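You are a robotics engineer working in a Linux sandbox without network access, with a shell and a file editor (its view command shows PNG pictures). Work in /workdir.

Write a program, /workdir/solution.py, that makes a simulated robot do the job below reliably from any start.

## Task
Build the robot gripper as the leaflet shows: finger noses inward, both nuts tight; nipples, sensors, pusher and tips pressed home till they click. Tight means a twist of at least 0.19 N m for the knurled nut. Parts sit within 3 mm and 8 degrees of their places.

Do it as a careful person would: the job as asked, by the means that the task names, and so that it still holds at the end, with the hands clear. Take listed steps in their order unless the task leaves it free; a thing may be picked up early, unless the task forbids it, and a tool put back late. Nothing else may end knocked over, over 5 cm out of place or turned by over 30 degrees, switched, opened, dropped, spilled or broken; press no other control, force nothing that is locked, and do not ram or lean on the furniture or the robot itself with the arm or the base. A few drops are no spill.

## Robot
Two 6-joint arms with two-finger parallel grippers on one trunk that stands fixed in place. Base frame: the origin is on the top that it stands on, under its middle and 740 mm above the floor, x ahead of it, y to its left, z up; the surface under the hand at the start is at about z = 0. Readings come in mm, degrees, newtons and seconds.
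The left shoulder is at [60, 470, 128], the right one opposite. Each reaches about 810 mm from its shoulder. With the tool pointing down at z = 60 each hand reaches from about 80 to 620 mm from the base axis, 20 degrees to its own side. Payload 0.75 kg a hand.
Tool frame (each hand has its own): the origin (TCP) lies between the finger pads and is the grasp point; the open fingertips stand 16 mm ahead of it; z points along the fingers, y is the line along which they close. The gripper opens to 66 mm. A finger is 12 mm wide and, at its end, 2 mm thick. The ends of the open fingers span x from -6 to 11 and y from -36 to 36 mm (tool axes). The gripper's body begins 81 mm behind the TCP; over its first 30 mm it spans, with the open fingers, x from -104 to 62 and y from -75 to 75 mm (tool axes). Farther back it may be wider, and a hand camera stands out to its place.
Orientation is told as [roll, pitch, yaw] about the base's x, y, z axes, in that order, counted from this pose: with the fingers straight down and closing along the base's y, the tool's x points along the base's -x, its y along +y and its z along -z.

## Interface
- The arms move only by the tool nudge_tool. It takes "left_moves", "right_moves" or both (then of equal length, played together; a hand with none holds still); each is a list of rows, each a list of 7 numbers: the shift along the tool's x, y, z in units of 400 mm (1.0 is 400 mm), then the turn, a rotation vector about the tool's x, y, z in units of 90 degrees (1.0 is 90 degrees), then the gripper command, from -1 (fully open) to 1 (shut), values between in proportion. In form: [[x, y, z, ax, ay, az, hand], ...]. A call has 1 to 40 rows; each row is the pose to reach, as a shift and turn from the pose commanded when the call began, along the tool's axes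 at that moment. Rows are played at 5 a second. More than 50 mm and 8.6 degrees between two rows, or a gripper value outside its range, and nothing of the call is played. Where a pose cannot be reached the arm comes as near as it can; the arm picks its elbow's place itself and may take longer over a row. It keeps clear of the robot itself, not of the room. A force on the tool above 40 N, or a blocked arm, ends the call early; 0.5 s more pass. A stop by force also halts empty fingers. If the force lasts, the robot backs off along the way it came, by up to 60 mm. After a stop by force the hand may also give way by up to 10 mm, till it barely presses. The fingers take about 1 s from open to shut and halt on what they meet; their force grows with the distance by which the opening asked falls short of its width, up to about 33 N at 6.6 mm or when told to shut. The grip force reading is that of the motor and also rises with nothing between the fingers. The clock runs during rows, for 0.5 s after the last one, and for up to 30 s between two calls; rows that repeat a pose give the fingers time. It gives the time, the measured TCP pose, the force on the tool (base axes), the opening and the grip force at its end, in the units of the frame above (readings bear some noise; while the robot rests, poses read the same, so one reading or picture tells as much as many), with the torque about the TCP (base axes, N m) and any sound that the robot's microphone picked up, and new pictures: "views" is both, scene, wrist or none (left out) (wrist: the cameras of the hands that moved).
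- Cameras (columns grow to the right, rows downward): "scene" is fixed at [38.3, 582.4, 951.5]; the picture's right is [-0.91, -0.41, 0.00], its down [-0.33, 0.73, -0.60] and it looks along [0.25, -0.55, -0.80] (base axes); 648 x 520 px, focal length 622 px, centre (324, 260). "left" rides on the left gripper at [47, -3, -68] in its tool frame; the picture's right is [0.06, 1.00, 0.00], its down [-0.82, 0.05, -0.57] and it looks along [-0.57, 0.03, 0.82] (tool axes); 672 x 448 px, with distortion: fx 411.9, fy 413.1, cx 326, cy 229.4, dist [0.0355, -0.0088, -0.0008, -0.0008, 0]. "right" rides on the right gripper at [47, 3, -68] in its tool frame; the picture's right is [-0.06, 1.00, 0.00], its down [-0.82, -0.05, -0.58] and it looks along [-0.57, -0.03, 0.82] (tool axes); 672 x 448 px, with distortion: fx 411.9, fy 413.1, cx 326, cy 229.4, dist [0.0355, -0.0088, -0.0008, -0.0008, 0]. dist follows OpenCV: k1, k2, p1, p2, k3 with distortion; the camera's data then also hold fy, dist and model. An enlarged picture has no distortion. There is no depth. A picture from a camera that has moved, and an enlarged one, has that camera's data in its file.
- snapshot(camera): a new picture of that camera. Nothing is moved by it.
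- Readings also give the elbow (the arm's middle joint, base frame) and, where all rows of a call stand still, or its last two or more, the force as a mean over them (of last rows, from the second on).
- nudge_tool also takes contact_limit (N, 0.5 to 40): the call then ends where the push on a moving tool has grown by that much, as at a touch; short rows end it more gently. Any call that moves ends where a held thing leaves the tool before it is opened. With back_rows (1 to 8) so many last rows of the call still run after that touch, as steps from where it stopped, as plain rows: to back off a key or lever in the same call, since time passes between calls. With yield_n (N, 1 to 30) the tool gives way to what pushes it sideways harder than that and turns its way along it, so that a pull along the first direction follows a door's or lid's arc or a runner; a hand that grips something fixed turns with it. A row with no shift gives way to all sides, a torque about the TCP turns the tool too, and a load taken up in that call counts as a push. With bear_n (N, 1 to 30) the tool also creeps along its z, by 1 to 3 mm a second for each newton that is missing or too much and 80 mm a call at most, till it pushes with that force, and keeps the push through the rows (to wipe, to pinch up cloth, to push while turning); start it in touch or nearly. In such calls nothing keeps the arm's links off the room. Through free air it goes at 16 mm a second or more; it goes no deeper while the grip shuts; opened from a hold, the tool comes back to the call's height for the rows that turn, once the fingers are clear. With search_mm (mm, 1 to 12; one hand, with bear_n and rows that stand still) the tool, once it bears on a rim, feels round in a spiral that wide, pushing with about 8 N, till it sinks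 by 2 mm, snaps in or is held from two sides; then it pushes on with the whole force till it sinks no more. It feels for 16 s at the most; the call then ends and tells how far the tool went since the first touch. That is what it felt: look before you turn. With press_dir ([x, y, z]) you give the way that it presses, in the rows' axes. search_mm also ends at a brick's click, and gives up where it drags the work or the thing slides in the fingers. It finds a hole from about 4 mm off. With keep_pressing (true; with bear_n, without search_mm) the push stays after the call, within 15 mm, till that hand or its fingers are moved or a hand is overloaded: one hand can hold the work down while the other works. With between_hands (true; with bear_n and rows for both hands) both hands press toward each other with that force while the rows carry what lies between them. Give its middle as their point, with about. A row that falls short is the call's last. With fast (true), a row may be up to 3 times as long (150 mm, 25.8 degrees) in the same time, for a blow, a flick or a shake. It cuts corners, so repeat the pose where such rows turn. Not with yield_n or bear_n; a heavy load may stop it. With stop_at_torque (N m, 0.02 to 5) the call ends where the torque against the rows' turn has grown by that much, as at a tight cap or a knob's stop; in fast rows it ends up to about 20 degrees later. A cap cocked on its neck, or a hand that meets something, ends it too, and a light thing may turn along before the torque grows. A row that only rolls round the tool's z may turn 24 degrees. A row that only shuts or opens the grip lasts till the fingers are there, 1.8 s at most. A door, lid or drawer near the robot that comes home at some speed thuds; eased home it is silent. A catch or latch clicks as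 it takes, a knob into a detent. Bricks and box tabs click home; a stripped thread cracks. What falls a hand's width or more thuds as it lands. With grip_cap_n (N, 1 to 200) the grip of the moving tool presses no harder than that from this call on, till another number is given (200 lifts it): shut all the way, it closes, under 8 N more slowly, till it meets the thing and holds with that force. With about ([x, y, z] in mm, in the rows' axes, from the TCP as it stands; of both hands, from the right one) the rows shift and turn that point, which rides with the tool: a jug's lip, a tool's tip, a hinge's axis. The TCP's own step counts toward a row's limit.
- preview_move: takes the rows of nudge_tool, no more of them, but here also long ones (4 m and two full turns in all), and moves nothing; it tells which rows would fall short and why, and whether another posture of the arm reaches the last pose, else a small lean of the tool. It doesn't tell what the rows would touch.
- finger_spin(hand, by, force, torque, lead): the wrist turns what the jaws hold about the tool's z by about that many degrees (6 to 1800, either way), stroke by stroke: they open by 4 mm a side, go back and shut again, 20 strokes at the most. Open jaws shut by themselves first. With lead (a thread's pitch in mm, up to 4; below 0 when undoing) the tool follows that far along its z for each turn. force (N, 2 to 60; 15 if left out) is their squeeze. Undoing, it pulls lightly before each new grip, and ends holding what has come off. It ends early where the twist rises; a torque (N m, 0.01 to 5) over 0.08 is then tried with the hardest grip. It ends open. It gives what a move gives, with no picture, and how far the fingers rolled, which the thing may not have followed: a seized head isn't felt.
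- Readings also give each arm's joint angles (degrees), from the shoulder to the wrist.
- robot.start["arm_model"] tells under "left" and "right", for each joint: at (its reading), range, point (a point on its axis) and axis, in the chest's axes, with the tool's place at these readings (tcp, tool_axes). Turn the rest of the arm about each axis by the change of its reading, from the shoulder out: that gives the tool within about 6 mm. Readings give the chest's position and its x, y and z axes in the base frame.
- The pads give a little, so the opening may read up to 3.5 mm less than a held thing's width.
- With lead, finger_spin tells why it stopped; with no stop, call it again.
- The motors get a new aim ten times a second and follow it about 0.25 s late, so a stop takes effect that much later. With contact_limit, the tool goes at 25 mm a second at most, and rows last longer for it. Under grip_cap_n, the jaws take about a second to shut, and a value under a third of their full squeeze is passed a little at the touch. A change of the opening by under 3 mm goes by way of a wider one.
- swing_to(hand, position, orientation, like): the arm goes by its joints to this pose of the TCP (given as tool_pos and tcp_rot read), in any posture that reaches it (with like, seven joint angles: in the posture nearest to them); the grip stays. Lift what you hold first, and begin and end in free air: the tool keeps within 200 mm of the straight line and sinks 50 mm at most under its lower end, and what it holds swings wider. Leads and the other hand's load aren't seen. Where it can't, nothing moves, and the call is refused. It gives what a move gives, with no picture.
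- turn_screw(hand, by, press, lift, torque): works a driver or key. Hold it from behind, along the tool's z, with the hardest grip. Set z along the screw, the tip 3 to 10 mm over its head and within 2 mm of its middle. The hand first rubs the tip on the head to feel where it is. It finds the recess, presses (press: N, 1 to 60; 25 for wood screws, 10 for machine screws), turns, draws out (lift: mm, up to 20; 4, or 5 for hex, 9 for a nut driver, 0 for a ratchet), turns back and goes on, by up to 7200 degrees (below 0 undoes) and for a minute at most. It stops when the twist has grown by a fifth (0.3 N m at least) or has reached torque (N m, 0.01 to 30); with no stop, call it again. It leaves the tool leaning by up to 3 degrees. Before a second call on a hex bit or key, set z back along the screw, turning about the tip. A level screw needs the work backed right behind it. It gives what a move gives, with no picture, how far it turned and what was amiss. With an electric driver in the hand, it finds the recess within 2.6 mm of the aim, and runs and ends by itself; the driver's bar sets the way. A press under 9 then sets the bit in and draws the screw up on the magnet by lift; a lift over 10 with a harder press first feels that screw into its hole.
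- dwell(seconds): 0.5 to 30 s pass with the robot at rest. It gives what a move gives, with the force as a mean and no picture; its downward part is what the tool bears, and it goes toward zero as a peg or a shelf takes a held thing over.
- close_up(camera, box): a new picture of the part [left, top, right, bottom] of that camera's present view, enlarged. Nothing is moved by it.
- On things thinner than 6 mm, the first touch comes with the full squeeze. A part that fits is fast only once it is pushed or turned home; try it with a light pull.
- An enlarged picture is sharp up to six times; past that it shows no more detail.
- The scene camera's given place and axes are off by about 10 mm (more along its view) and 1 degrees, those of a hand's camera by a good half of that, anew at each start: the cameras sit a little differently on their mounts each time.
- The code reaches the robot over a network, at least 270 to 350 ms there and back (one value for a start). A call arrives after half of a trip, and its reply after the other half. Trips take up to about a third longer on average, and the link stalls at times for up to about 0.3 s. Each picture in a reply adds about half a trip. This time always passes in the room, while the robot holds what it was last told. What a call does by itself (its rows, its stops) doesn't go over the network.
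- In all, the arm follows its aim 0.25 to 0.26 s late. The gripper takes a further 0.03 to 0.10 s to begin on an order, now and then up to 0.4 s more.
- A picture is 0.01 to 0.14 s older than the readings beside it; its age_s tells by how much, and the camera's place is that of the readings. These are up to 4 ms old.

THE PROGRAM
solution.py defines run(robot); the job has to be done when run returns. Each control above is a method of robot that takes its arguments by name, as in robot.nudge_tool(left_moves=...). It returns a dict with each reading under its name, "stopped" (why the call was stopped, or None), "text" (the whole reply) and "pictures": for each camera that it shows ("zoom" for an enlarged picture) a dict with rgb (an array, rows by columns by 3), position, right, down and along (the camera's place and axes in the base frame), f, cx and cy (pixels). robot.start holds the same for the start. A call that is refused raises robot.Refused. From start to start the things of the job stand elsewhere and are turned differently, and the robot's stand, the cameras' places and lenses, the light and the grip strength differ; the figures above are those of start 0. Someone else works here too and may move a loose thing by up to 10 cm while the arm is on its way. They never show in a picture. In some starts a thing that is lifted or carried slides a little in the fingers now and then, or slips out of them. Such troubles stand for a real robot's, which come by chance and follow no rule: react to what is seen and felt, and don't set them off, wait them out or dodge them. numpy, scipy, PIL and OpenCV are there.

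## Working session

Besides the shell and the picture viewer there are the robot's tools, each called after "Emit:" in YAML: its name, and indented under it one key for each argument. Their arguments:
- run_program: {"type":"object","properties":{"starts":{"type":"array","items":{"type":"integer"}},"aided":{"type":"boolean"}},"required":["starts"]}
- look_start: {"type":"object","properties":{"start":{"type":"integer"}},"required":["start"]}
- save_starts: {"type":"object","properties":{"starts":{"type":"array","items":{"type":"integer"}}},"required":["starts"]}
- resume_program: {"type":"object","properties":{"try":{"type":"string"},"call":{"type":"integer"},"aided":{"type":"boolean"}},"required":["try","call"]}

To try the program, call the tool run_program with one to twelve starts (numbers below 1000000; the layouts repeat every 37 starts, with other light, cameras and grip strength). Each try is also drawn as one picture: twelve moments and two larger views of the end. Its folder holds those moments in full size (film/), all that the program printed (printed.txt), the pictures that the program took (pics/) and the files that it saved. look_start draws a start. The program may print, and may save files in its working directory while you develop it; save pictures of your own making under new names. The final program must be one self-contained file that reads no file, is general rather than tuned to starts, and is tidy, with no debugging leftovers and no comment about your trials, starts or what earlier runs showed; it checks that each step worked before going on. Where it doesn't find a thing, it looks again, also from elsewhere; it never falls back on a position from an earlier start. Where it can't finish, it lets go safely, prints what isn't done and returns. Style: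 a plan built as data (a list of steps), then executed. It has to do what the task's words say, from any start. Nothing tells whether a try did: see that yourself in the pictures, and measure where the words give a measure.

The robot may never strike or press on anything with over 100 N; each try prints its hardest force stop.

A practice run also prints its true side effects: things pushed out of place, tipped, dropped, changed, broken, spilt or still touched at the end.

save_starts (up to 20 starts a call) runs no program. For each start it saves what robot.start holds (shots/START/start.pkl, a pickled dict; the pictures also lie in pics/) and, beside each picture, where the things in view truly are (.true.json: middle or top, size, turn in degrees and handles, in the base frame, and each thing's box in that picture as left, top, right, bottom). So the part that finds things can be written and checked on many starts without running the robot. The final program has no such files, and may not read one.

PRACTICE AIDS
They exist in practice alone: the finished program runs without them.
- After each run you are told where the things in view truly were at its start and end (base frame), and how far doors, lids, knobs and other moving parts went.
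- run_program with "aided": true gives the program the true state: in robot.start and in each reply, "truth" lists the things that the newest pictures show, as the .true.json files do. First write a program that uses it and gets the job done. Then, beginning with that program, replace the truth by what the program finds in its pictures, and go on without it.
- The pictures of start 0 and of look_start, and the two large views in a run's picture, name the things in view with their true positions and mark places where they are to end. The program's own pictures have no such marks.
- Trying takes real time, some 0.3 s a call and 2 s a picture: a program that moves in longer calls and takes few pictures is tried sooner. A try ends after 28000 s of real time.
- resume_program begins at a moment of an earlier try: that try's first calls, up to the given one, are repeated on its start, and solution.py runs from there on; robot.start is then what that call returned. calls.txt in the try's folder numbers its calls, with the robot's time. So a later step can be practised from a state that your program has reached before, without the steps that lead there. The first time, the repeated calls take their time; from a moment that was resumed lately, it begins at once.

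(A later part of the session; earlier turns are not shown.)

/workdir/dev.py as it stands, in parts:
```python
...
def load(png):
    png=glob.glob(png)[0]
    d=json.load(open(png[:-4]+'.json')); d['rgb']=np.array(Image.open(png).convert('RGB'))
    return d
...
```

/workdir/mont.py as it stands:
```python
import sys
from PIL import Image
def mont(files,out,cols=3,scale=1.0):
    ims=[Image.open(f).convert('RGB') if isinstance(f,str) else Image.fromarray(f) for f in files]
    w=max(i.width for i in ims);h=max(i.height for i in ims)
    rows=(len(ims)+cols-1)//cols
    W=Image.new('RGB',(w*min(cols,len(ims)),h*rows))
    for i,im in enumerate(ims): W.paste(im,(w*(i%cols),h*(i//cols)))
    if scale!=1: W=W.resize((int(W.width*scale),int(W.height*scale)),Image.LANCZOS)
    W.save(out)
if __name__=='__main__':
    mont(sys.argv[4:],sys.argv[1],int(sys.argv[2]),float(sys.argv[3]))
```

```bash
cd /workdir && cat src/i_job.py src/x2.py mk.sh /tmp/x.py
```

```text
# ---------------------------------------------------------------- the plan

@dataclass(frozen=True)
class Step:
    """A part, its seat (x, y, z, yaw) on the flange, how deep it goes in, and what makes it fast."""
    kind: str
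    seat: tuple
    depth: float
    fastening: str = "rest"


PLAN = [
    Step("sensor", (-63, PORT_Y, 4, 0), 10, "click"),
    Step("sensor", (63, PORT_Y, 4, 0), 10, "click"),
    Step("nipple", (-21, PORT_Y, 4, 30), 10, "click"),
    Step("nipple", (21, PORT_Y, 4, 30), 10, "click"),
    Step("ring", (0, STACK_Y, 14, 0), 8),
    Step("pin", (-DOWEL_X, STACK_Y, 2, 0), 12),
    Step("pin", (DOWEL_X, STACK_Y, 2, 0), 12),
    Step("housing", (0, STACK_Y, 14, 0), 60),
    Step("piston", (0, STACK_Y, 24, 0), 14),
    Step("guide", (0, STACK_Y, 38, 0), 36),
    Step("slide", (-SLIDE_X, STACK_Y, 42, 0), 10),
    Step("slide", (SLIDE_X, STACK_Y, 42, 0), 10),
    Step("cover", (0, STACK_Y, 52, 0), 26),
    Step("pusher", (0, STACK_Y, 64, 0), 8, "click"),
    Step("nut", (-STUD_X, STACK_Y, 61, 0), 13, "screw"),
    Step("nut", (STUD_X, STACK_Y, 61, 0), 13, "screw"),
    Step("finger", (-SLIDE_X, STACK_Y, 62, 0), 16),
    Step("finger", (SLIDE_X, STACK_Y, 62, 180), 16),
    Step("tip", (FINGER_PIN_X - SLIDE_X, STACK_Y, 102, 0), 8, "click"),
    Step("tip", (SLIDE_X - FINGER_PIN_X, STACK_Y, 102, 0), 8, "click"),
]


class Builder:
    def __init__(self, robot, arms, table):
        self.robot, self.arms, self.table = robot, arms, table
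        self.flange = next(thing for thing in table.things if thing.kind == "flange")
        self.built = [self.flange]
        self.arm = self.part = self.held = None

    def obstacles(self, thing):
        return [other for other in self.table.things + self.table.fixtures if other is not thing]

    def choose(self, step):
        """The part to take next and its carry, and whether that carry ends at the seat."""
        goals = alike_poses(step.kind, self.flange.place @ flat_pose(*step.seat))
        loose = [thing for thing in self.table.things if thing.kind == step.kind and thing not in self.built]
        for direct in (True, False):
            options = []
            for thing in loose:
                planner = Planner(self.obstacles(thing))
                carry = (planner.best_carry if direct else planner.best_relay)(self.arms, thing, goals, step.depth + 12)
                options += [(thing, carry, direct)] if carry else []
            if options:
                return min(options, key=lambda option: option[1].cost)
        raise Mishap("no way to carry it")

    def use(self, arm):
        if self.arm not in (None, arm):
            self.arm.rise()
            self.arm.swing(self.arm.polar(*PARKED))
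        self.arm = arm

    def travel(self, tool):
        self.arm.rise()
        self.arm.swing(self.arm.above(tool))

    def raised(self, tool, height):
        return self.arm.above(tool, tool[2, 3] + height)

    def pick(self, thing, carry):
        self.use(carry.arm)
        arm = self.arm
        self.travel(thing.place @ carry.grasp)
        arm.asked = carry.width + 14
        arm.glide(shifted(thing.place @ carry.grasp, UP * HOVER), views="wrist")
        shot = arm.look()
        match = shot.seek(thing.shape, shot.frame(thing), spread(2, 2, 0.4, 0.15, 0.15, 3), shot.before(thing, self.table.things))
        log('  seen', thing.kind, round(match.quality, 2), twist_between(thing.place, shot.camera @ match.frame))
        if match.quality < 0.5:
            raise Mishap("not there")
        thing.place = levelled(shot.camera @ match.frame)
        tool = thing.place @ carry.grasp
        arm.glide(shifted(tool, UP * 5), 12)
        arm.steer(tool, PINCH)
        st(arm, 'at part', tool)
        arm.set_jaws(0, grip_cap_n=6 if thing.kind == "ring" else 200)
        st(arm, 'shut', tool)
        self.part, self.held = thing, inverse(arm.tool) @ thing.place
        self.held[1, 3] = inverse(carry.grasp)[1, 3]
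        arm.glide(shifted(arm.tool, UP * HOVER), 12, views="wrist")
        st(arm, 'lifted', shifted(tool, UP * HOVER))
        self.check_hold(spread(1, 0.4, 0.4, 1, 2, 1))

    def check_hold(self, slack):
        arm = self.arm
        shot = arm.look()
        lever = carry(pose(-PINCH) @ self.held)
        match = shot.fit(self.part.shape, inverse(arm.chain.mount) @ self.held, lever @ slack @ lever.T, (10, 6, 4, 2.5, 1.5))
        held = arm.chain.mount @ match.frame
        log('  held', round(match.quality, 2), len(match.points), held[:3, 3] - self.held[:3, 3], turn_vector(held @ inverse(self.held)))
        self.held = held

    def find_flange(self, site):
        shot = self.arm.look()
        flange = self.flange
        others = shot.before(flange, self.obstacles(self.part)) + [(self.part.shape, inverse(self.arm.chain.mount) @ self.held)]
        match = shot.seek(flange.shape, shot.frame(flange), spread(1.5, 1.5, 0.5, 0.15, 0.15, 0.3), others)
        seen = shot.camera @ match.frame
        change = flat_pose(*apply(seen, site), yaw_of(seen)) @ pose(-np.array(site)) @ inverse(flange.place)
        log('  flange', round(match.quality, 2), len(match.points), apply(seen, site) - apply(flange.place, site), turn_vector(seen @ inverse(flange.place)))
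        for thing in self.built:
            thing.place = change @ thing.place

    def release(self, width):
        arm = self.arm
        self.part.place = arm.tool @ self.held
        arm.set_jaws(width + 8)
        st(arm, 'open')
        arm.glide(self.raised(arm.tool, HOVER), 12, views="wrist")
        shot = arm.look()
        thing, self.part = self.part, None
        match = shot.seek(thing.shape, shot.frame(thing), spread(1, 1, 1, 1, 1, 2), shot.before(thing, self.table.things))
        log(self.robot.n, ' left', round(match.quality, 2), twist_between(thing.place, shot.camera @ match.frame))

    def set_down(self, carry):
        arm = self.arm
        self.travel(carry.goal @ inverse(self.held))
        arm.glide(shifted(carry.goal @ inverse(self.held), UP * HOVER), views="wrist")
        self.check_hold(spread(1, 0.4, 0.4, 1, 2, 1))
        tool = carry.goal @ inverse(self.held)
        arm.glide(shifted(tool, UP * 3), 10)
        st(arm, 'near table', tool)
        arm.glide(shifted(arm.tool, UP * (tool[2, 3] - arm.tool[2, 3] - 0.7)), 1.5)
        st(arm, 'on table', tool)
        thing = self.part
        self.release(carry.width)
        thing.place = levelled(thing.place)

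    def line_up(self, step, carry):
        arm = self.arm
        seat = inverse(self.flange.place) @ carry.goal

        def tool(height):
            return shifted(self.flange.place @ seat, UP * height) @ inverse(self.held)

        self.travel(tool(0))
        for height in (60, 12):
            arm.glide(self.raised(tool(0), step.depth + height), views="wrist")
            self.check_hold(spread(1, 0.4, 0.4, 1, 2, 1))
            self.find_flange(seat[:3, 3] + UP * step.depth)
        for height, share in ((7, 1), (3, 0.7)):
            arm.steer(tool(step.depth + height), self.held[:3, 3], share)
            st(arm, 'near', tool(step.depth + height))
        return tool

    def regrip(self, nut, roll):
        arm = self.arm
        arm.set_jaws(38)
        arm.roll(roll - arm.joints[5], views="wrist")
        shot = arm.look()
        match = shot.seek(nut.shape, shot.frame(nut), spread(1, 1, 2, 0.3, 0.3, 1))
        nut.place = shot.camera @ match.frame
        tool = pose(nut.place[:3, 3] + UP * 20, arm.tool[:3, :3])
        log('  nut', round(match.quality, 2), nut.place[:3, 3], arm.miss(tool, (0, 0, 0)))
        if length(arm.miss(tool, (0, 0, 0)) * (1, 1, 0.6)) > 1.3:
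            arm.steer(tool, (0, 0, 0))
            st(arm, 'centred', tool)
        arm.set_jaws(0)

    def screw_on(self, seat, carry):
        arm, nut = self.arm, self.part
        nut.place = arm.tool @ self.held
        low, high = -140, 140
        left, idle = 1750, []
        while left > 30:
            if high - arm.joints[5] < 30:
                self.regrip(nut, low)
            before = arm.joints[5]
            idle.append(arm.roll(min(high - before, left), 3, stop_at_torque=0.1))
            left -= arm.joints[5] - before
            st(arm, 'ran %.2f' % idle[-1])
        done = False
        for _ in range(6):
            self.regrip(nut, low)
            rise, start = 0, arm.tool
            while arm.joints[5] < high - 15 and length(arm.miss(start, (0, 0, 0))[:2]) < 2.5 and not done:
                if rise < 0.07:
                    start = arm.tool
                before = arm.joints[5]
                rise = arm.roll(5 if rise >= 0.07 else 15, 3) - np.median(idle)
                left -= arm.joints[5] - before
                log(self.robot.n, 'turned', round(1750 - left), 'rise %.2f' % rise, arm.miss(start, (0, 0, 0)), arm.opening, arm.reply.get('heard', ''))
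                done = rise >= 0.3
            if done:
                break
        self.held = inverse(arm.tool) @ seat
        self.release(carry.width)
        nut.place = seat
        self.built.append(nut)

    def mount(self, step, carry):
        arm = self.arm
        tool = self.line_up(step, carry)
        save('m%d.pkl' % self.robot.n, self)
        height = lambda: (arm.tool @ self.held)[2, 3] - (tool(0) @ self.held)[2, 3]
        for level in (-1, -5):
            arm.steer(tool(step.depth + level), self.held[:3, 3], 0.5)
            st(arm, 'enter', tool(step.depth + level))
        if step.fastening == "screw":
            arm.bear_down(3, 4, views="wrist")
            st(arm, 'searched', tool(0)); extra(arm)
            save('n%d.pkl' % self.robot.n, self)
            return self.screw_on(tool(0) @ self.held, carry)
        if height() > step.depth - 2:
            arm.bear_down(8, 3, search_mm=3)
            st(arm, 'searched', tool(0)); extra(arm)
        if height() > 2:
            arm.glide(shifted(arm.tool, -UP * height()), 4, contact_limit=15)
            st(arm, 'down', tool(0))
        arm.bear_down(12 if step.fastening == "click" else 4, 6, views="wrist")
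        st(arm, 'pressed', tool(0))
        self.check_hold(spread(1, 0.4, 1, 1, 2, 1))
        log('  seat error', twist_between(tool(0) @ self.held, arm.tool @ self.held))
        thing, seat = self.part, tool(0) @ self.held
        self.release(carry.width)
        thing.place = seat
        self.built.append(thing)

    def take(self, step):
        while True:
            t = time.time()
            thing, carry, direct = self.choose(step)
            log('##', self.robot.n, step.kind, thing.spot.round(), carry.arm.side, 'direct' if direct else carry.goal[:2, 3], 'cost', round(carry.cost, 1), 'joints', carry.arm.chain.joints(thing.place @ carry.grasp).round(), carry.arm.chain.joints(carry.goal @ carry.grasp).round(), round(time.time() - t, 1))
            self.pick(thing, carry)
            if direct:
                return self.mount(step, carry)
            self.set_down(carry)

import pickle,time,os
np.set_printoptions(precision=2,suppress=True,linewidth=200)
_LF=[None]
def log(*a):
    if _LF[0] is None: _LF[0]=open('log.txt','w')
    print(*a,file=_LF[0],flush=True)
class Spy:
    def __init__(s,robot,n=0): s._r=robot;s.start=robot.start;s.Refused=robot.Refused;s.n=n;s.f=open('calls.pkl','wb')
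    def __getattr__(s,name):
        def call(**k):
            r=getattr(s._r,name)(**k);s.n+=1
            pickle.dump((s.n,name,k,dict(r)),s.f);s.f.flush();return r
        return call
def save(name,b):
    robot,arms,table=b.robot,b.arms,b.table
    pickle.dump(dict(built=[table.things.index(t) for t in b.built],arm=b.arm and arms.index(b.arm),part=b.part and table.things.index(b.part),held=b.held,n=robot.n,arms=[{**{k:getattr(a,k) for k in('side','sign','asked','ways','joints','opening')},'err':a.chain.errors,'mount':a.chain.given_mount} for a in arms],things=[(t.kind,t.place) for t in table.things]),open(name,'wb'))
def restore(name,robot):
    d=pickle.load(open(name,'rb'));arms=[];robot=Spy(robot,d['n']) if robot else None
    for e in d['arms']:
        a=Arm.__new__(Arm);e.pop('aim',0);a.asked=66;a.load=0;a.heard='';a.__dict__.update(e);a.robot=robot;a.chain=TrueChain((60,470*a.sign,128),e['mount']);arms.append(a)
    table=Map(a.chain for a in arms)
    for a in arms: a.chain.errors=a.err
    table.things=[Thing(*t) for t in d['things']]
    b=Builder(robot,arms,table)
    if 'built' in d:
        b.built=[table.things[i] for i in d['built']];b.held=d['held'];b.arm=None if d['arm'] is None else arms[d['arm']];b.part=None if d['part'] is None else table.things[d['part']]
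    for a in arms:
        a.reply=dict(pictures={})
    return b

def st(arm,tag,goal=None):
    r=arm.reply;h=arm.side
    log(arm.robot.n,h[0],tag,'t',r['clock'],'miss' if goal is not None else 'pos',(arm.tool[:3,3]-(goal[:3,3] if goal is not None else 0)).round(1),turn_vector(arm.tool@inverse(goal)).round(1) if goal is not None else '','F',r[h+'_wrist_force'],'open',arm.opening,r[h+'_finger_force'],r['stopped'] or '',{k:v for k,v in r.items() if not k.startswith(('left','right','chest','clock','text','pictures','stopped','truth'))} or '')
def extra(arm):
    log('    TEXT',[l for l in arm.reply['text'].split('\n') if not l.startswith(('left_','right_','chest','clock'))])
def near(table,kind,spot): return min((t for t in table.things if t.kind==kind),key=lambda t:length(t.spot-spot))
#!/bin/bash
cd /workdir; cat src/[a-w]_*.py src/x2.py "$@" > solution.py
def run(robot):
    b=restore('/workdir/runs/026_start10/s18.pkl',robot)
    for i,step in list(enumerate(PLAN))[18:]:
        save('s%d.pkl'%i,b)
        b.take(step)
    b.arm.rise();b.arm.swing(b.arm.polar(330,75,0,30,170));b.arm.look()
    b.robot.close_up(camera='right',box=[168,30,504,254])
```

View /workdir/start0/pics/000_scene.png

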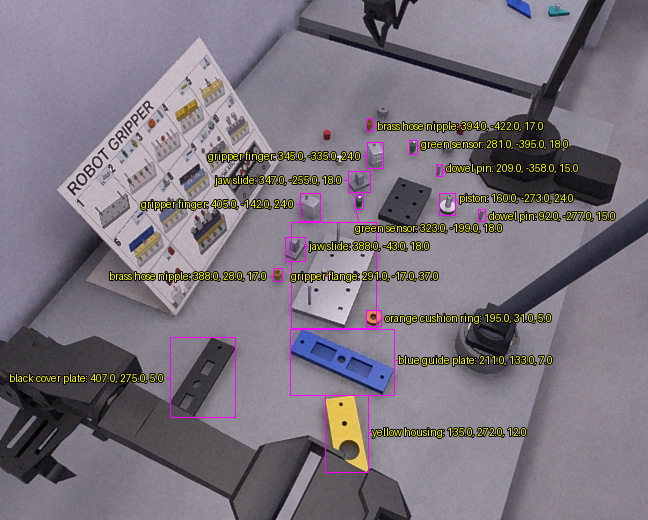

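```bash
cd /workdir && cat dev.py pics.py dry.py; ls runs; ls runs/030_start10 | head -30; cat runs/030_start10/log.txt | cut -c1-220 | head -80
```

```text
import json,glob,pickle,os,sys
from PIL import Image
for f in sorted(glob.glob('/workdir/src/[a-w]_*.py')): exec(compile(open(f).read(),f,'exec'))
from mont import mont
np.set_printoptions(precision=2,suppress=True,linewidth=170)
def load(png):
    png=glob.glob(png)[0]
    d=json.load(open(png[:-4]+'.json')); d['rgb']=np.array(Image.open(png).convert('RGB'))
    return d
def campose(d):
    M=np.array([d['right'],d['down'],d['along']]).T
    u,s,v=np.linalg.svd(M)
    return pose(d['position'],u@v)
def truth(png):
    return json.load(open(glob.glob(png)[0][:-4]+'.true.json'))['things']
def draw(pic,items,scale=1,crop=False,size=None):
    im=cv2.resize(pic.rgb,None,fx=scale,fy=scale,interpolation=cv2.INTER_CUBIC).copy(); allp=[]
    for it in items:
        sh,T=it[:2]
        m=pic.match(sh,T,1.5,[o[:2] for o in items if o is not it])
        px=pic.project(apply(T,m.points)); e=m.errors(T); allp+=list(px)
        for p,ee,c in zip(px,e,m.clear):
            col=(0,255,0) if abs(ee)<0.8 and c>0.2 else (255,0,0)
            cv2.circle(im,tuple((((p+.5)*scale-.5)*16).astype(int)),12,col,-1,cv2.LINE_AA,4)
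        if len(it)>2 and len(px): cv2.putText(im,it[2],tuple((px.min(0)*scale).astype(int)),0,0.4,(255,255,0),1)
    if crop and allp:
        a=np.array(allp)*scale; lo=np.maximum(a.min(0)-20,0).astype(int); hi=(a.max(0)+20).astype(int)
        im=im[lo[1]:hi[1],lo[0]:hi[0]]
    if size:
        k=size/max(im.shape[:2]); im=cv2.resize(im,None,fx=k,fy=k,interpolation=cv2.INTER_AREA)
    return im
exec(open('/workdir/src/x2.py').read())
def calls(d):
    out=[];f=open(glob.glob(f'/workdir/runs/{d}*/calls.pkl')[0],'rb')
    while True:
        try: out.append(pickle.load(f))
        except Exception: return out
class Replay:
    def __init__(s,d,start): s.c=calls(d);s.i=0;s.start=pickle.load(open(f'/workdir/shots/{start}/start.pkl','rb'));s.Refused=KeyError
    def __getattr__(s,name):
        def call(**k):
            n,nm,kk,r=s.c[s.i];s.i+=1;assert nm==name,(n,nm,name);return r
        return call
def shots_of(d,b,lo=0,hi=10**6):
    out={}
    for n,name,k,r in calls(d):
        for a in b.arms:
            if lo<=n<=hi and a.side in r['pictures'] and a.side+'_tool_pos' in r:
                a.note(r);out[n]=a.look()
    return out
from dev import *
d=sys.argv[1];lo,hi=(int(sys.argv[2]),int(sys.argv[3])) if len(sys.argv)>3 else (0,10**6)
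ims=[]
for n,name,k,r in calls(d):
    if lo<=n<=hi:
        for c,p in r['pictures'].items():
            im=np.array(p['rgb']).copy();cv2.putText(im,str(n),(5,440),0,1,(255,255,0),2);ims.append(im)
cols=2 if len(ims)<=4 else 3 if len(ims)<=9 else 4 if len(ims)<=16 else 5
mont(ims[:25],'/tmp/a.png',cols,float(sys.argv[4]) if len(sys.argv)>4 else min(0.8,2.1/cols))
from dev import *
b=restore(sys.argv[1],None)
for step in PLAN[len(b.built)-1:]:
    t=time.time();th,c,d=b.choose(step);print(step.kind,th.spot.round(),c.arm.side,d,c.goal[:2,3].round(),round(c.cost,1),c.arm.chain.joints(th.place@c.grasp).round(),c.arm.chain.joints(c.goal@c.grasp).round(),round(time.time()-t,1))
    th.place=b.flange.place@flat_pose(*step.seat);b.built.append(th)
002_start4
003_start4
004_start4
005_start4
006_start1
006_start6
007_start13
007_start5
008_start1
008_start10
008_start18
008_start19
008_start6
008_start7
009_start10
009_start19
009_start6
010_start10
010_start19
011_start10
012_start10
013_start10
014_start10
015_start10
016_start10
017_start10
018_start10
019_start10
020_start10
021_start10
022_start10
023_start10
024_start10
025_start10
026_start10
027_start10
028_start10
029_start10
030_start10
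calls.pkl
calls.txt
film
film.png
log.txt
m646.pkl
m665.pkl
pics
printed.txt
s18.pkl
s19.pkl
solution.py
## 633 tip [ 375. -467.] right direct cost 3.0 joints [  1.   6. 125.   0.  49.  -1.] [77. 45. 40.  0. 95.  1.] 0.4
  seen tip 0.78 [-0.9   0.55 -0.22  0.04 -0.03 -0.  ]
638 r at part t 1230.9 miss [-1.6 -0.3 -0.8] [0.4 0.5 0.1] F [0.6, 2.1, 1.8] open 30.1 0.2  
639 r shut t 1232.3 miss [-0.8 -0.5 -1.3] [0.3 0.2 0.1] F [2.1, 0.5, 4.2] open 14.9 30.0  
640 r lifted t 1234.3 miss [-0.6 -1.  -0.2] [0.5 0.  0.1] F [-0.9, 0.9, -4.3] open 14.9 30.0  
  held 0.86 74 [ 0.43 -0.06  0.11] [ 0.17 -0.13  0.  ]
  held 0.85 74 [0.04 0.01 0.12] [ 0.05  0.15 -0.  ]
  flange 0.96 20 [ 0.35 -0.11 -0.1 ] [ 0.    0.   -0.01]
  held 0.89 75 [-0.01 -0.    0.01] [-0.03 -0.03  0.  ]
  flange 0.97 17 [-0.64 -0.24 -0.35] [0.01 0.01 0.73]
645 r near t 1243.8 miss [ 1.1 -0.6 -3.9] [-0.8  0.4 -0.1] F [-0.7, -1.3, 0.7] open 14.9 29.9  
646 r near t 1245.1 miss [-0.3  0.6  0. ] [-0.4  0.9  0.5] F [-1.8, -1.6, 0.8] open 14.9 30.5  
647 r enter t 1246.3 miss [0.9 1.2 2. ] [-0.4  0.7  0. ] F [0.9, 5.7, 2.7] open 14.9 30.5  
648 r enter t 1247.6 miss [2.4 1.5 2.8] [-0.5  0.5 -0.6] F [2.1, 10.0, 7.9] open 14.9 29.8  
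649 r down t 1249.1 miss [2.4 1.1 5.5] [-0.3  0.5 -0.6] F [1.8, 9.2, 4.0] open 14.9 30.0 stopped in row 2 (right hand): the force on the tool changed by as much as was asked; the commanded pose now lies on the row's line
650 r pressed t 1251.2 miss [2.9 2.4 1. ] [ 1.6  0.1 -0.6] F [2.1, 10.4, 12.4] open 14.9 29.8  {'heard': 'snap'}
  held 0.87 75 [-0.01 -0.04  0.03] [0.11 0.09 0.  ]
  seat error [ 3.53 -2.15  0.93  0.32 -1.44 -0.64]
651 r open t 1253.5 pos [184.8  72.  122.5]  F [-0.8, -5.3, -1.6] open 23.9 0.1  
652  left 0.33 [-2.31  2.12 -1.28  0.12 -0.6  -0.  ]
## 652 tip [  48. -310.] right direct cost 3.6 joints [ 94. -21. 155.   0.  46.   5.] [73. 46. 39.  0. 95. -4.] 0.2
  seen tip 0.86 [ 0.82 -0.1  -0.37 -0.    0.01  0.03]
657 r at part t 1265.9 miss [-0.1  0.2 -0.6] [ 0.1  0.1 -0.1] F [-1.4, 1.7, 3.0] open 29.8 0.1  
658 r shut t 1267.4 miss [ 0.1 -0.4 -1.5] [-0.1  0.1 -0.1] F [-0.3, 0.7, 3.7] open 14.9 30.0  
659 r lifted t 1269.3 miss [ 1.2 -0.8 -1. ] [-0.1 -0.1 -0.2] F [-0.5, -1.6, -5.2] open 14.9 29.8  
  held 0.88 74 [0.6  0.03 0.36] [-0.05  0.09 -0.  ]
  held 0.86 76 [ 0.02 -0.01  0.23] [0.05 0.22 0.  ]
  flange 0.91 19 [0.09 0.02 0.21] [ 0.    0.01 -0.03]
  held 0.85 74 [-0.06 -0.03  0.09] [ 0.12  0.02 -0.  ]
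  flange 0.98 8 [ 0.15 -0.03  0.01] [-0. -0.  0.]
664 r near t 1279.5 miss [-0.3 -0.7 -1.5] [-0.5 -0.  -0. ] F [0.8, 4.5, 3.1] open 14.9 30.6  
665 r near t 1280.8 miss [-0.1  0.1 -0.3] [-0.4  0.1 -0. ] F [-0.7, -1.0, 1.0] open 14.9 30.1  
666 r enter t 1282.1 miss [-0.7  1.5  1.2] [-0.   0.3  0.1] F [2.6, 12.9, 7.7] open 14.9 29.7  
667 r enter t 1283.4 miss [-0.3  1.8  5.1] [0.2 0.1 0.1] F [2.5, 13.0, 11.6] open 14.9 30.2  
668 r searched t 1294.5 miss [1.9 7.  2.1] [ 1.9 -0.7 -0.5] F [1.8, 8.6, 4.1] open 14.9 29.9 stopped in row 3 (right hand): it sank and bears again, or is held from two sides; the commanded pose is now the measured one {
    TEXT ["right joints allow a turn about the tool's z of: [170.0, -170.0]", 'the right tool went since the first touch: [1.9, 5.1, -6.0]', 'stopped in row 3 (right hand): it sank and bears again, or is held from two si
669 r down t 1296.1 miss [1.7 5.7 4.5] [ 1.6 -0.6 -0.5] F [-0.5, -2.0, -3.9] open 14.9 29.9  
670 r pressed t 1298.2 miss [ 2.3 11.5 -1.3] [ 4.4 -1.3 -0.4] F [3.3, 14.1, 9.0] open 14.9 30.0  
  held 0.28 74 [0.4  0.1  0.15] [ 0.05 -0.02  0.  ]
  seat error [-0.37 13.03 -1.59  4.62 -0.31 -0.45]
671 r open t 1300.4 pos [225.   74.1 120.3]  F [3.5, 10.7, 2.8] open 23.9 0.1  {'heard': 'thud'}
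672  left 0.21 [-0.32 -0.12 -0.09  0.08 -0.15 -0.  ]
```

```bash
cd /workdir && df -h . | tail -1; du -sh runs; ls runs/030_start10/pics | head -8; ls runs/026_start10/pics | wc -l; head -5 runs/030_start10/calls.txt; tail -3 runs/030_start10/calls.txt; python3 -c "
import json
d=json.load(open('shots/10/pics/000_scene.true.json'))
for t in d['things'][:30]: print(t)
" | cut -c1-250; cat runs/030_start10/printed.txt | head
```

```text
/dev/vda        252G  2.8G   79G   4% /
861M	runs
702_right.json
702_right.png
705_right.json
705_right.png
709_right.json
709_right.png
712_right.json
712_right.png
100
1 1.5 s swing_to
2 3.0 s swing_to
3 3.3 s snapshot
4 4.8 s snapshot
5 6.4 s swing_to
674 1307.0 s swing_to
675 1308.1 s nudge_tool
676 1308.5 s close_up
{'name': 'gripper flange', 'centre': [197.0, 44.0, 37.0], 'size': [184.0, 100.0, 74.0], 'yaw': -12.0, 'tilt': 0, 'foot_top_z': [0.0, 74.0], 'box': [250, 242, 344, 326]}
{'name': 'dowel pin', 'centre': [343.0, -1.0, 15.0], 'size': [8.0, 8.0, 30.0], 'yaw': -135.0, 'tilt': 0, 'foot_top_z': [0.0, 30.0], 'box': [256, 229, 261, 240]}
{'name': 'dowel pin', 'centre': [171.0, -109.0, 15.0], 'size': [8.0, 8.0, 30.0], 'yaw': 28.0, 'tilt': 0, 'foot_top_z': [0.0, 30.0], 'box': [349, 236, 353, 247]}
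{'name': 'orange cushion ring', 'centre': [425.0, -469.0, 5.0], 'size': [26.0, 26.0, 10.0], 'yaw': -104.0, 'tilt': 0, 'foot_top_z': [0.0, 10.0], 'box': [349, 120, 358, 129]}
{'name': 'yellow housing', 'centre': [428.0, -71.0, 12.0], 'size': [172.0, 46.0, 24.0], 'yaw': 87.0, 'tilt': 0, 'foot_top_z': [0.0, 24.0], 'box': [217, 175, 285, 229]}
{'name': 'piston', 'centre': [422.0, -341.0, 24.0], 'size': [31.0, 31.0, 48.0], 'yaw': 30.0, 'tilt': 0, 'foot_top_z': [0.0, 48.0], 'box': [319, 134, 331, 153]}
{'name': 'blue guide plate', 'centre': [55.0, 291.0, 7.0], 'size': [172.0, 46.0, 14.0], 'yaw': -159.0, 'tilt': 0, 'foot_top_z': [0.0, 14.0], 'box': [215, 386, 320, 442]}
{'name': 'jaw slide', 'centre': [376.0, -208.0, 18.0], 'size': [38.0, 24.0, 36.0], 'yaw': 82.0, 'tilt': 0, 'foot_top_z': [0.0, 36.0], 'box': [298, 170, 316, 189]}
{'name': 'jaw slide', 'centre': [248.0, -355.0, 18.0], 'size': [38.0, 24.0, 36.0], 'yaw': -116.0, 'tilt': 0, 'foot_top_z': [0.0, 36.0], 'box': [375, 161, 393, 178]}
{'name': 'black cover plate', 'centre': [277.0, 299.0, 5.0], 'size': [172.0, 46.0, 9.0], 'yaw': -60.0, 'tilt': 0, 'foot_top_z': [0.0, 9.0], 'box': [148, 306, 201, 391]}
{'name': 'gripper finger', 'centre': [184.0, -313.0, 24.0], 'size': [33.0, 24.0, 48.0], 'yaw': 93.0, 'tilt': 0, 'foot_top_z': [0.0, 48.0], 'box': [390, 176, 406, 197]}
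{'name': 'gripper finger', 'centre': [165.0, -248.0, 24.0], 'size': [33.0, 24.0, 48.0], 'yaw': 120.0, 'tilt': 0, 'foot_top_z': [0.0, 48.0], 'box': [383, 194, 395, 215]}
{'name': 'brass hose nipple', 'centre': [120.0, -57.0, 17.0], 'size': [17.0, 17.0, 33.0], 'yaw': -111.0, 'tilt': 0, 'foot_top_z': [0.0, 33.0], 'box': [352, 260, 361, 273]}
{'name': 'brass hose nipple', 'centre': [364.0, -413.0, 17.0], 'size': [17.0, 17.0, 33.0], 'yaw': 5.0, 'tilt': 0, 'foot_top_z': [0.0, 33.0], 'box': [357, 133, 363, 145]}
{'name': 'green sensor', 'centre': [76.0, -349.0, 18.0], 'size': [14.0, 14.0, 36.0], 'yaw': -53.0, 'tilt': 0, 'foot_top_z': [0.0, 36.0], 'box': [441, 193, 449, 206]}
{'name': 'green sensor', 'centre': [526.0, -293.0, 18.0], 'size': [14.0, 14.0, 36.0], 'yaw': 173.0, 'tilt': 0, 'foot_top_z': [0.0, 36.0], 'box': [280, 131, 285, 144]}
```

```bash
cd /workdir && grep -n "turned\|ran \|nut\|centred" runs/026_start10/log.txt | cut -c1-170 | awk 'NR<=22 || (NR>45 && NR<100)'
```

```text
1:## 361 nut [ 239. -416.] right direct cost 3.1 joints [ 17. -16. 151.   0.  45.  -1.] [83. 46. 47.  0. 87.  6.] 0.2
2:  seen nut 0.85 [-0.9  -0.16 -0.01  0.01  0.01 -0.02]
17:378 r ran 0.09 t 707.8 pos [131.4  80.3  87. ]  F [-0.2, 2.8, 4.9] open 24.8 30.6  
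18:  nut 0.84 [130.39  81.99  66.71] [-1.41 -1.    0.08]
19:381 r centred t 714.5 miss [ 1.5  1.3 -0.2] [ 0.1 -0.1  0.3] F [0.3, 7.9, 1.2] open 37.8 0.1  
20:383 r ran 0.09 t 723.2 pos [129.9  82.1  81.8]  F [-0.1, 2.8, -0.9] open 24.2 29.9  
21:  nut 0.85 [130.26  81.1   66.08] [-0.13 -0.31  2.9 ]
22:386 r centred t 729.7 miss [ 0.1 -1.3 -2.2] [-0.5  0.1  0.4] F [-1.2, -6.7, -2.8] open 38.4 0.0  
23:388 r ran 0.12 t 737.8 pos [130.6  81.   83.6]  F [-0.1, 2.6, 0.4] open 24.2 29.8  
24:  nut 0.85 [129.68  80.62  65.58] [-0.87  1.13  0.65]
25:391 r centred t 744.2 miss [ 0.5  1.3 -0.1] [0.7 0.1 0.3] F [-0.2, 5.6, -0.3] open 38.4 0.1  
26:393 r ran 0.10 t 753.6 pos [130.4  81.3  85.2]  F [0.2, 0.7, -0.1] open 24.8 30.2  
27:  nut 0.87 [130.31  80.99  64.32] [-0.46 -1.23  1.69]
28:396 r centred t 760.3 miss [ 0.3  0.5 -1.3] [-0.2 -0.1  0.2] F [0.3, 10.0, -0.7] open 37.8 0.1  
29:398 r ran 0.14 t 768.2 pos [130.3  80.2  83. ]  F [-0.5, 0.7, 0.3] open 25.1 29.9  
30:  nut 0.87 [130.05  80.63  63.78] [-0.52 -0.99 -0.27]
31:402 r ran 0.08 t 781.3 pos [130.4  80.2  84.2]  F [0.3, 1.6, 0.4] open 24.2 30.5  
32:  nut 0.86 [129.87  80.56  62.84] [-0.38 -0.56 -2.92]
33:405 r centred t 787.7 miss [ 0.6  0.3 -0.1] [ 0.1 -0.1  0.2] F [1.9, 15.0, 1.4] open 38.4 0.1  
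34:407 r ran 0.10 t 793.8 pos [130.1  80.4  82.7]  F [2.7, 15.0, 2.9] open 24.5 30.3  
35:  nut 0.87 [129.74  80.45  61.99] [-0.2   0.72 -0.77]
36:411 turned 1764 rise -0.01 [-0.  -0.1  0. ] 25.1 
60:437 turned 2094 rise -0.01 [ 0.   0.1 -0. ] 24.8 
61:438 turned 2108 rise -0.01 [ 0.1 -0.  -0. ] 24.8 
62:439 turned 2124 rise 0.03 [ 0.1   0.   -0.01] 24.8 
63:440 turned 2139 rise 0.03 [ 0.  -0.  -0.1] 24.8 
64:441 turned 2154 rise 0.06 [ 0.1  0.  -0. ] 24.8 
65:442 turned 2169 rise 0.05 [ 0.31  0.8  -0.02] 24.5 
66:443 turned 2183 rise 0.08 [ 0.39  0.2  -0.01] 24.2 
67:444 turned 2188 rise 0.11 [ 0.49  0.3  -0.  ] 24.2 
68:445 turned 2194 rise 0.14 [ 0.69 -0.    0.09] 24.2 
69:446 turned 2198 rise 0.15 [ 0.58 -0.3   0.1 ] 24.5 
70:447 turned 2203 rise 0.25 [ 0.68 -0.2  -0.01] 24.5 
71:448 turned 2208 rise 0.18 [ 1.59  0.29 -0.22] 24.5 
72:449 turned 2214 rise 0.03 [ 2.49  0.48 -0.03] 24.5 
73:  nut 0.87 [129.92  79.5   61.01] [ 1.96 -0.67  1.68]
74:452 r centred t 871.9 miss [-1.3  0.6 -1.4] [ 0.1 -0.1  0.6] F [0.6, 11.5, 0.4] open 38.4 0.0  
75:454 turned 2228 rise 0.32 [-0.9  -0.19 -0.18] 24.5 
78:## 456 nut [ 550. -230.] right [ 456. -276.] cost 7.9 joints [14. 40. 78. 40. 60. 84.] [10. 28. 99. 40. 63. 63.] 2.0
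79:  seen nut 0.92 [-0.68 -0.89  0.49  0.   -0.    0.  ]
89:## 470 nut [ 456. -276.] right direct cost 2.9 joints [26. 25. 95.  0. 59. 11.] [67. 47. 44.  0. 89.  5.] 0.2
90:  seen nut 0.88 [ 1.    0.11  0.15  0.02  0.   -0.02]
105:487 r ran 0.15 t 939.6 pos [273.8  49.   85.7]  F [4.9, 10.7, 8.7] open 24.5 29.9  
106:  nut 0.88 [274.    47.75  66.51] [ 0.55 -1.03  6.4 ]
107:490 r centred t 946.4 miss [-0.8  1.   8.2] [ 0.4 -0.1  0.6] F [-1.3, -2.3, -4.3] open 38.4 0.0  
108:492 r ran 0.09 t 952.1 pos [273.8  49.9  95.8]  F [4.1, 12.9, -0.6] open 24.2 29.8  
109:  nut 0.88 [274.19  47.81  66.23] [ -2.72  -0.71 -14.23]
110:495 r centred t 958.9 miss [-0.7 -0.8 -4.2] [-0.6  0.3 -0.2] F [7.9, 17.2, 1.1] open 38.1 0.0  
111:497 r ran 0.09 t 967.2 pos [274.6  44.8  81.2]  F [2.1, 3.1, 0.7] open 24.5 29.9  
112:  nut 0.89 [273.27  45.33  65.27] [ 2.55 -0.11  2.45]
113:500 r centred t 973.8 miss [-0.3 -0.  -1.9] [ 0.  -0.7  0.3] F [1.7, 4.6, -1.9] open 37.5 0.1  
114:502 r ran 0.09 t 979.5 pos [274.2  44.9  83.5]  F [2.8, 5.1, -1.4] open 25.1 30.7  
115:  nut 0.88 [273.24  45.02  64.49] [-0.8  -0.66  0.45]
116:506 r ran 0.09 t 993.8 pos [273.4  45.8  84.3]  F [5.3, 10.9, -0.4] open 24.2 30.0  
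117:  nut 0.87 [273.17  44.44  63.87] [ 0.13 -0.45 -1.37]
118:510 r ran 0.07 t 1008.2 pos [273.8  44.9  85.5]  F [2.0, 5.9, -0.2] open 24.2 29.6  
119:  nut 0.87 [273.47  45.07  62.73] [-0.99 -1.31 -3.06]
120:513 r centred t 1014.8 miss [0.6 0.4 0.4] [-0.3  0.1  0.3] F [2.9, 8.7, 0.0] open 38.4 0.1  
121:515 r ran 0.09 t 1019.9 pos [273.3  45.4  81.1]  F [6.8, 16.8, 1.4] open 24.8 30.4  
122:  nut 0.88 [273.6   44.94  62.7 ] [0.65 0.94 1.78]
123:518 r centred t 1026.2 miss [-0.7 -0.6 -1.4] [ 0.1 -0.   0.3] F [2.5, 5.2, -1.7] open 37.8 0.0  
124:520 turned 1764 rise 0.02 [-0.   -0.    0.02] 24.8 
125:521 turned 1780 rise 0.01 [-0.  0.  0.] 24.8 
126:522 turned 1795 rise 0.01 [ 0.    0.   -0.11] 24.8 
127:523 turned 1809 rise 0.04 [-0.  0.  0.] 25.1 
128:524 turned 1825 rise 0.01 [ 0.  -0.   0.1] 25.1 
129:525 turned 1840 rise 0.02 [-0.  -0.1 -0. ] 25.1 
130:526 turned 1855 rise 0.02 [ 0. -0.  0.] 25.1 
131:527 turned 1870 rise 0.01 [-0.1  0.   0. ] 25.1 
132:528 turned 1885 rise 0.03 [-0.    0.1   0.01] 24.8 
133:529 turned 1899 rise 0.03 [0.33 1.3  0.16] 24.8 
134:530 turned 1914 rise 0.03 [ 0.   0.1 -0. ] 24.8 
135:531 turned 1929 rise 0.02 [ 0.    0.   -0.01] 24.8 
136:532 turned 1944 rise -0.03 [ 0.    0.   -0.01] 24.8 
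137:533 turned 1959 rise 0.00 [ 0.01 -0.01  0.  ] 24.8 
138:534 turned 1975 rise 0.03 [-0.  0.  0.] 24.8 
```

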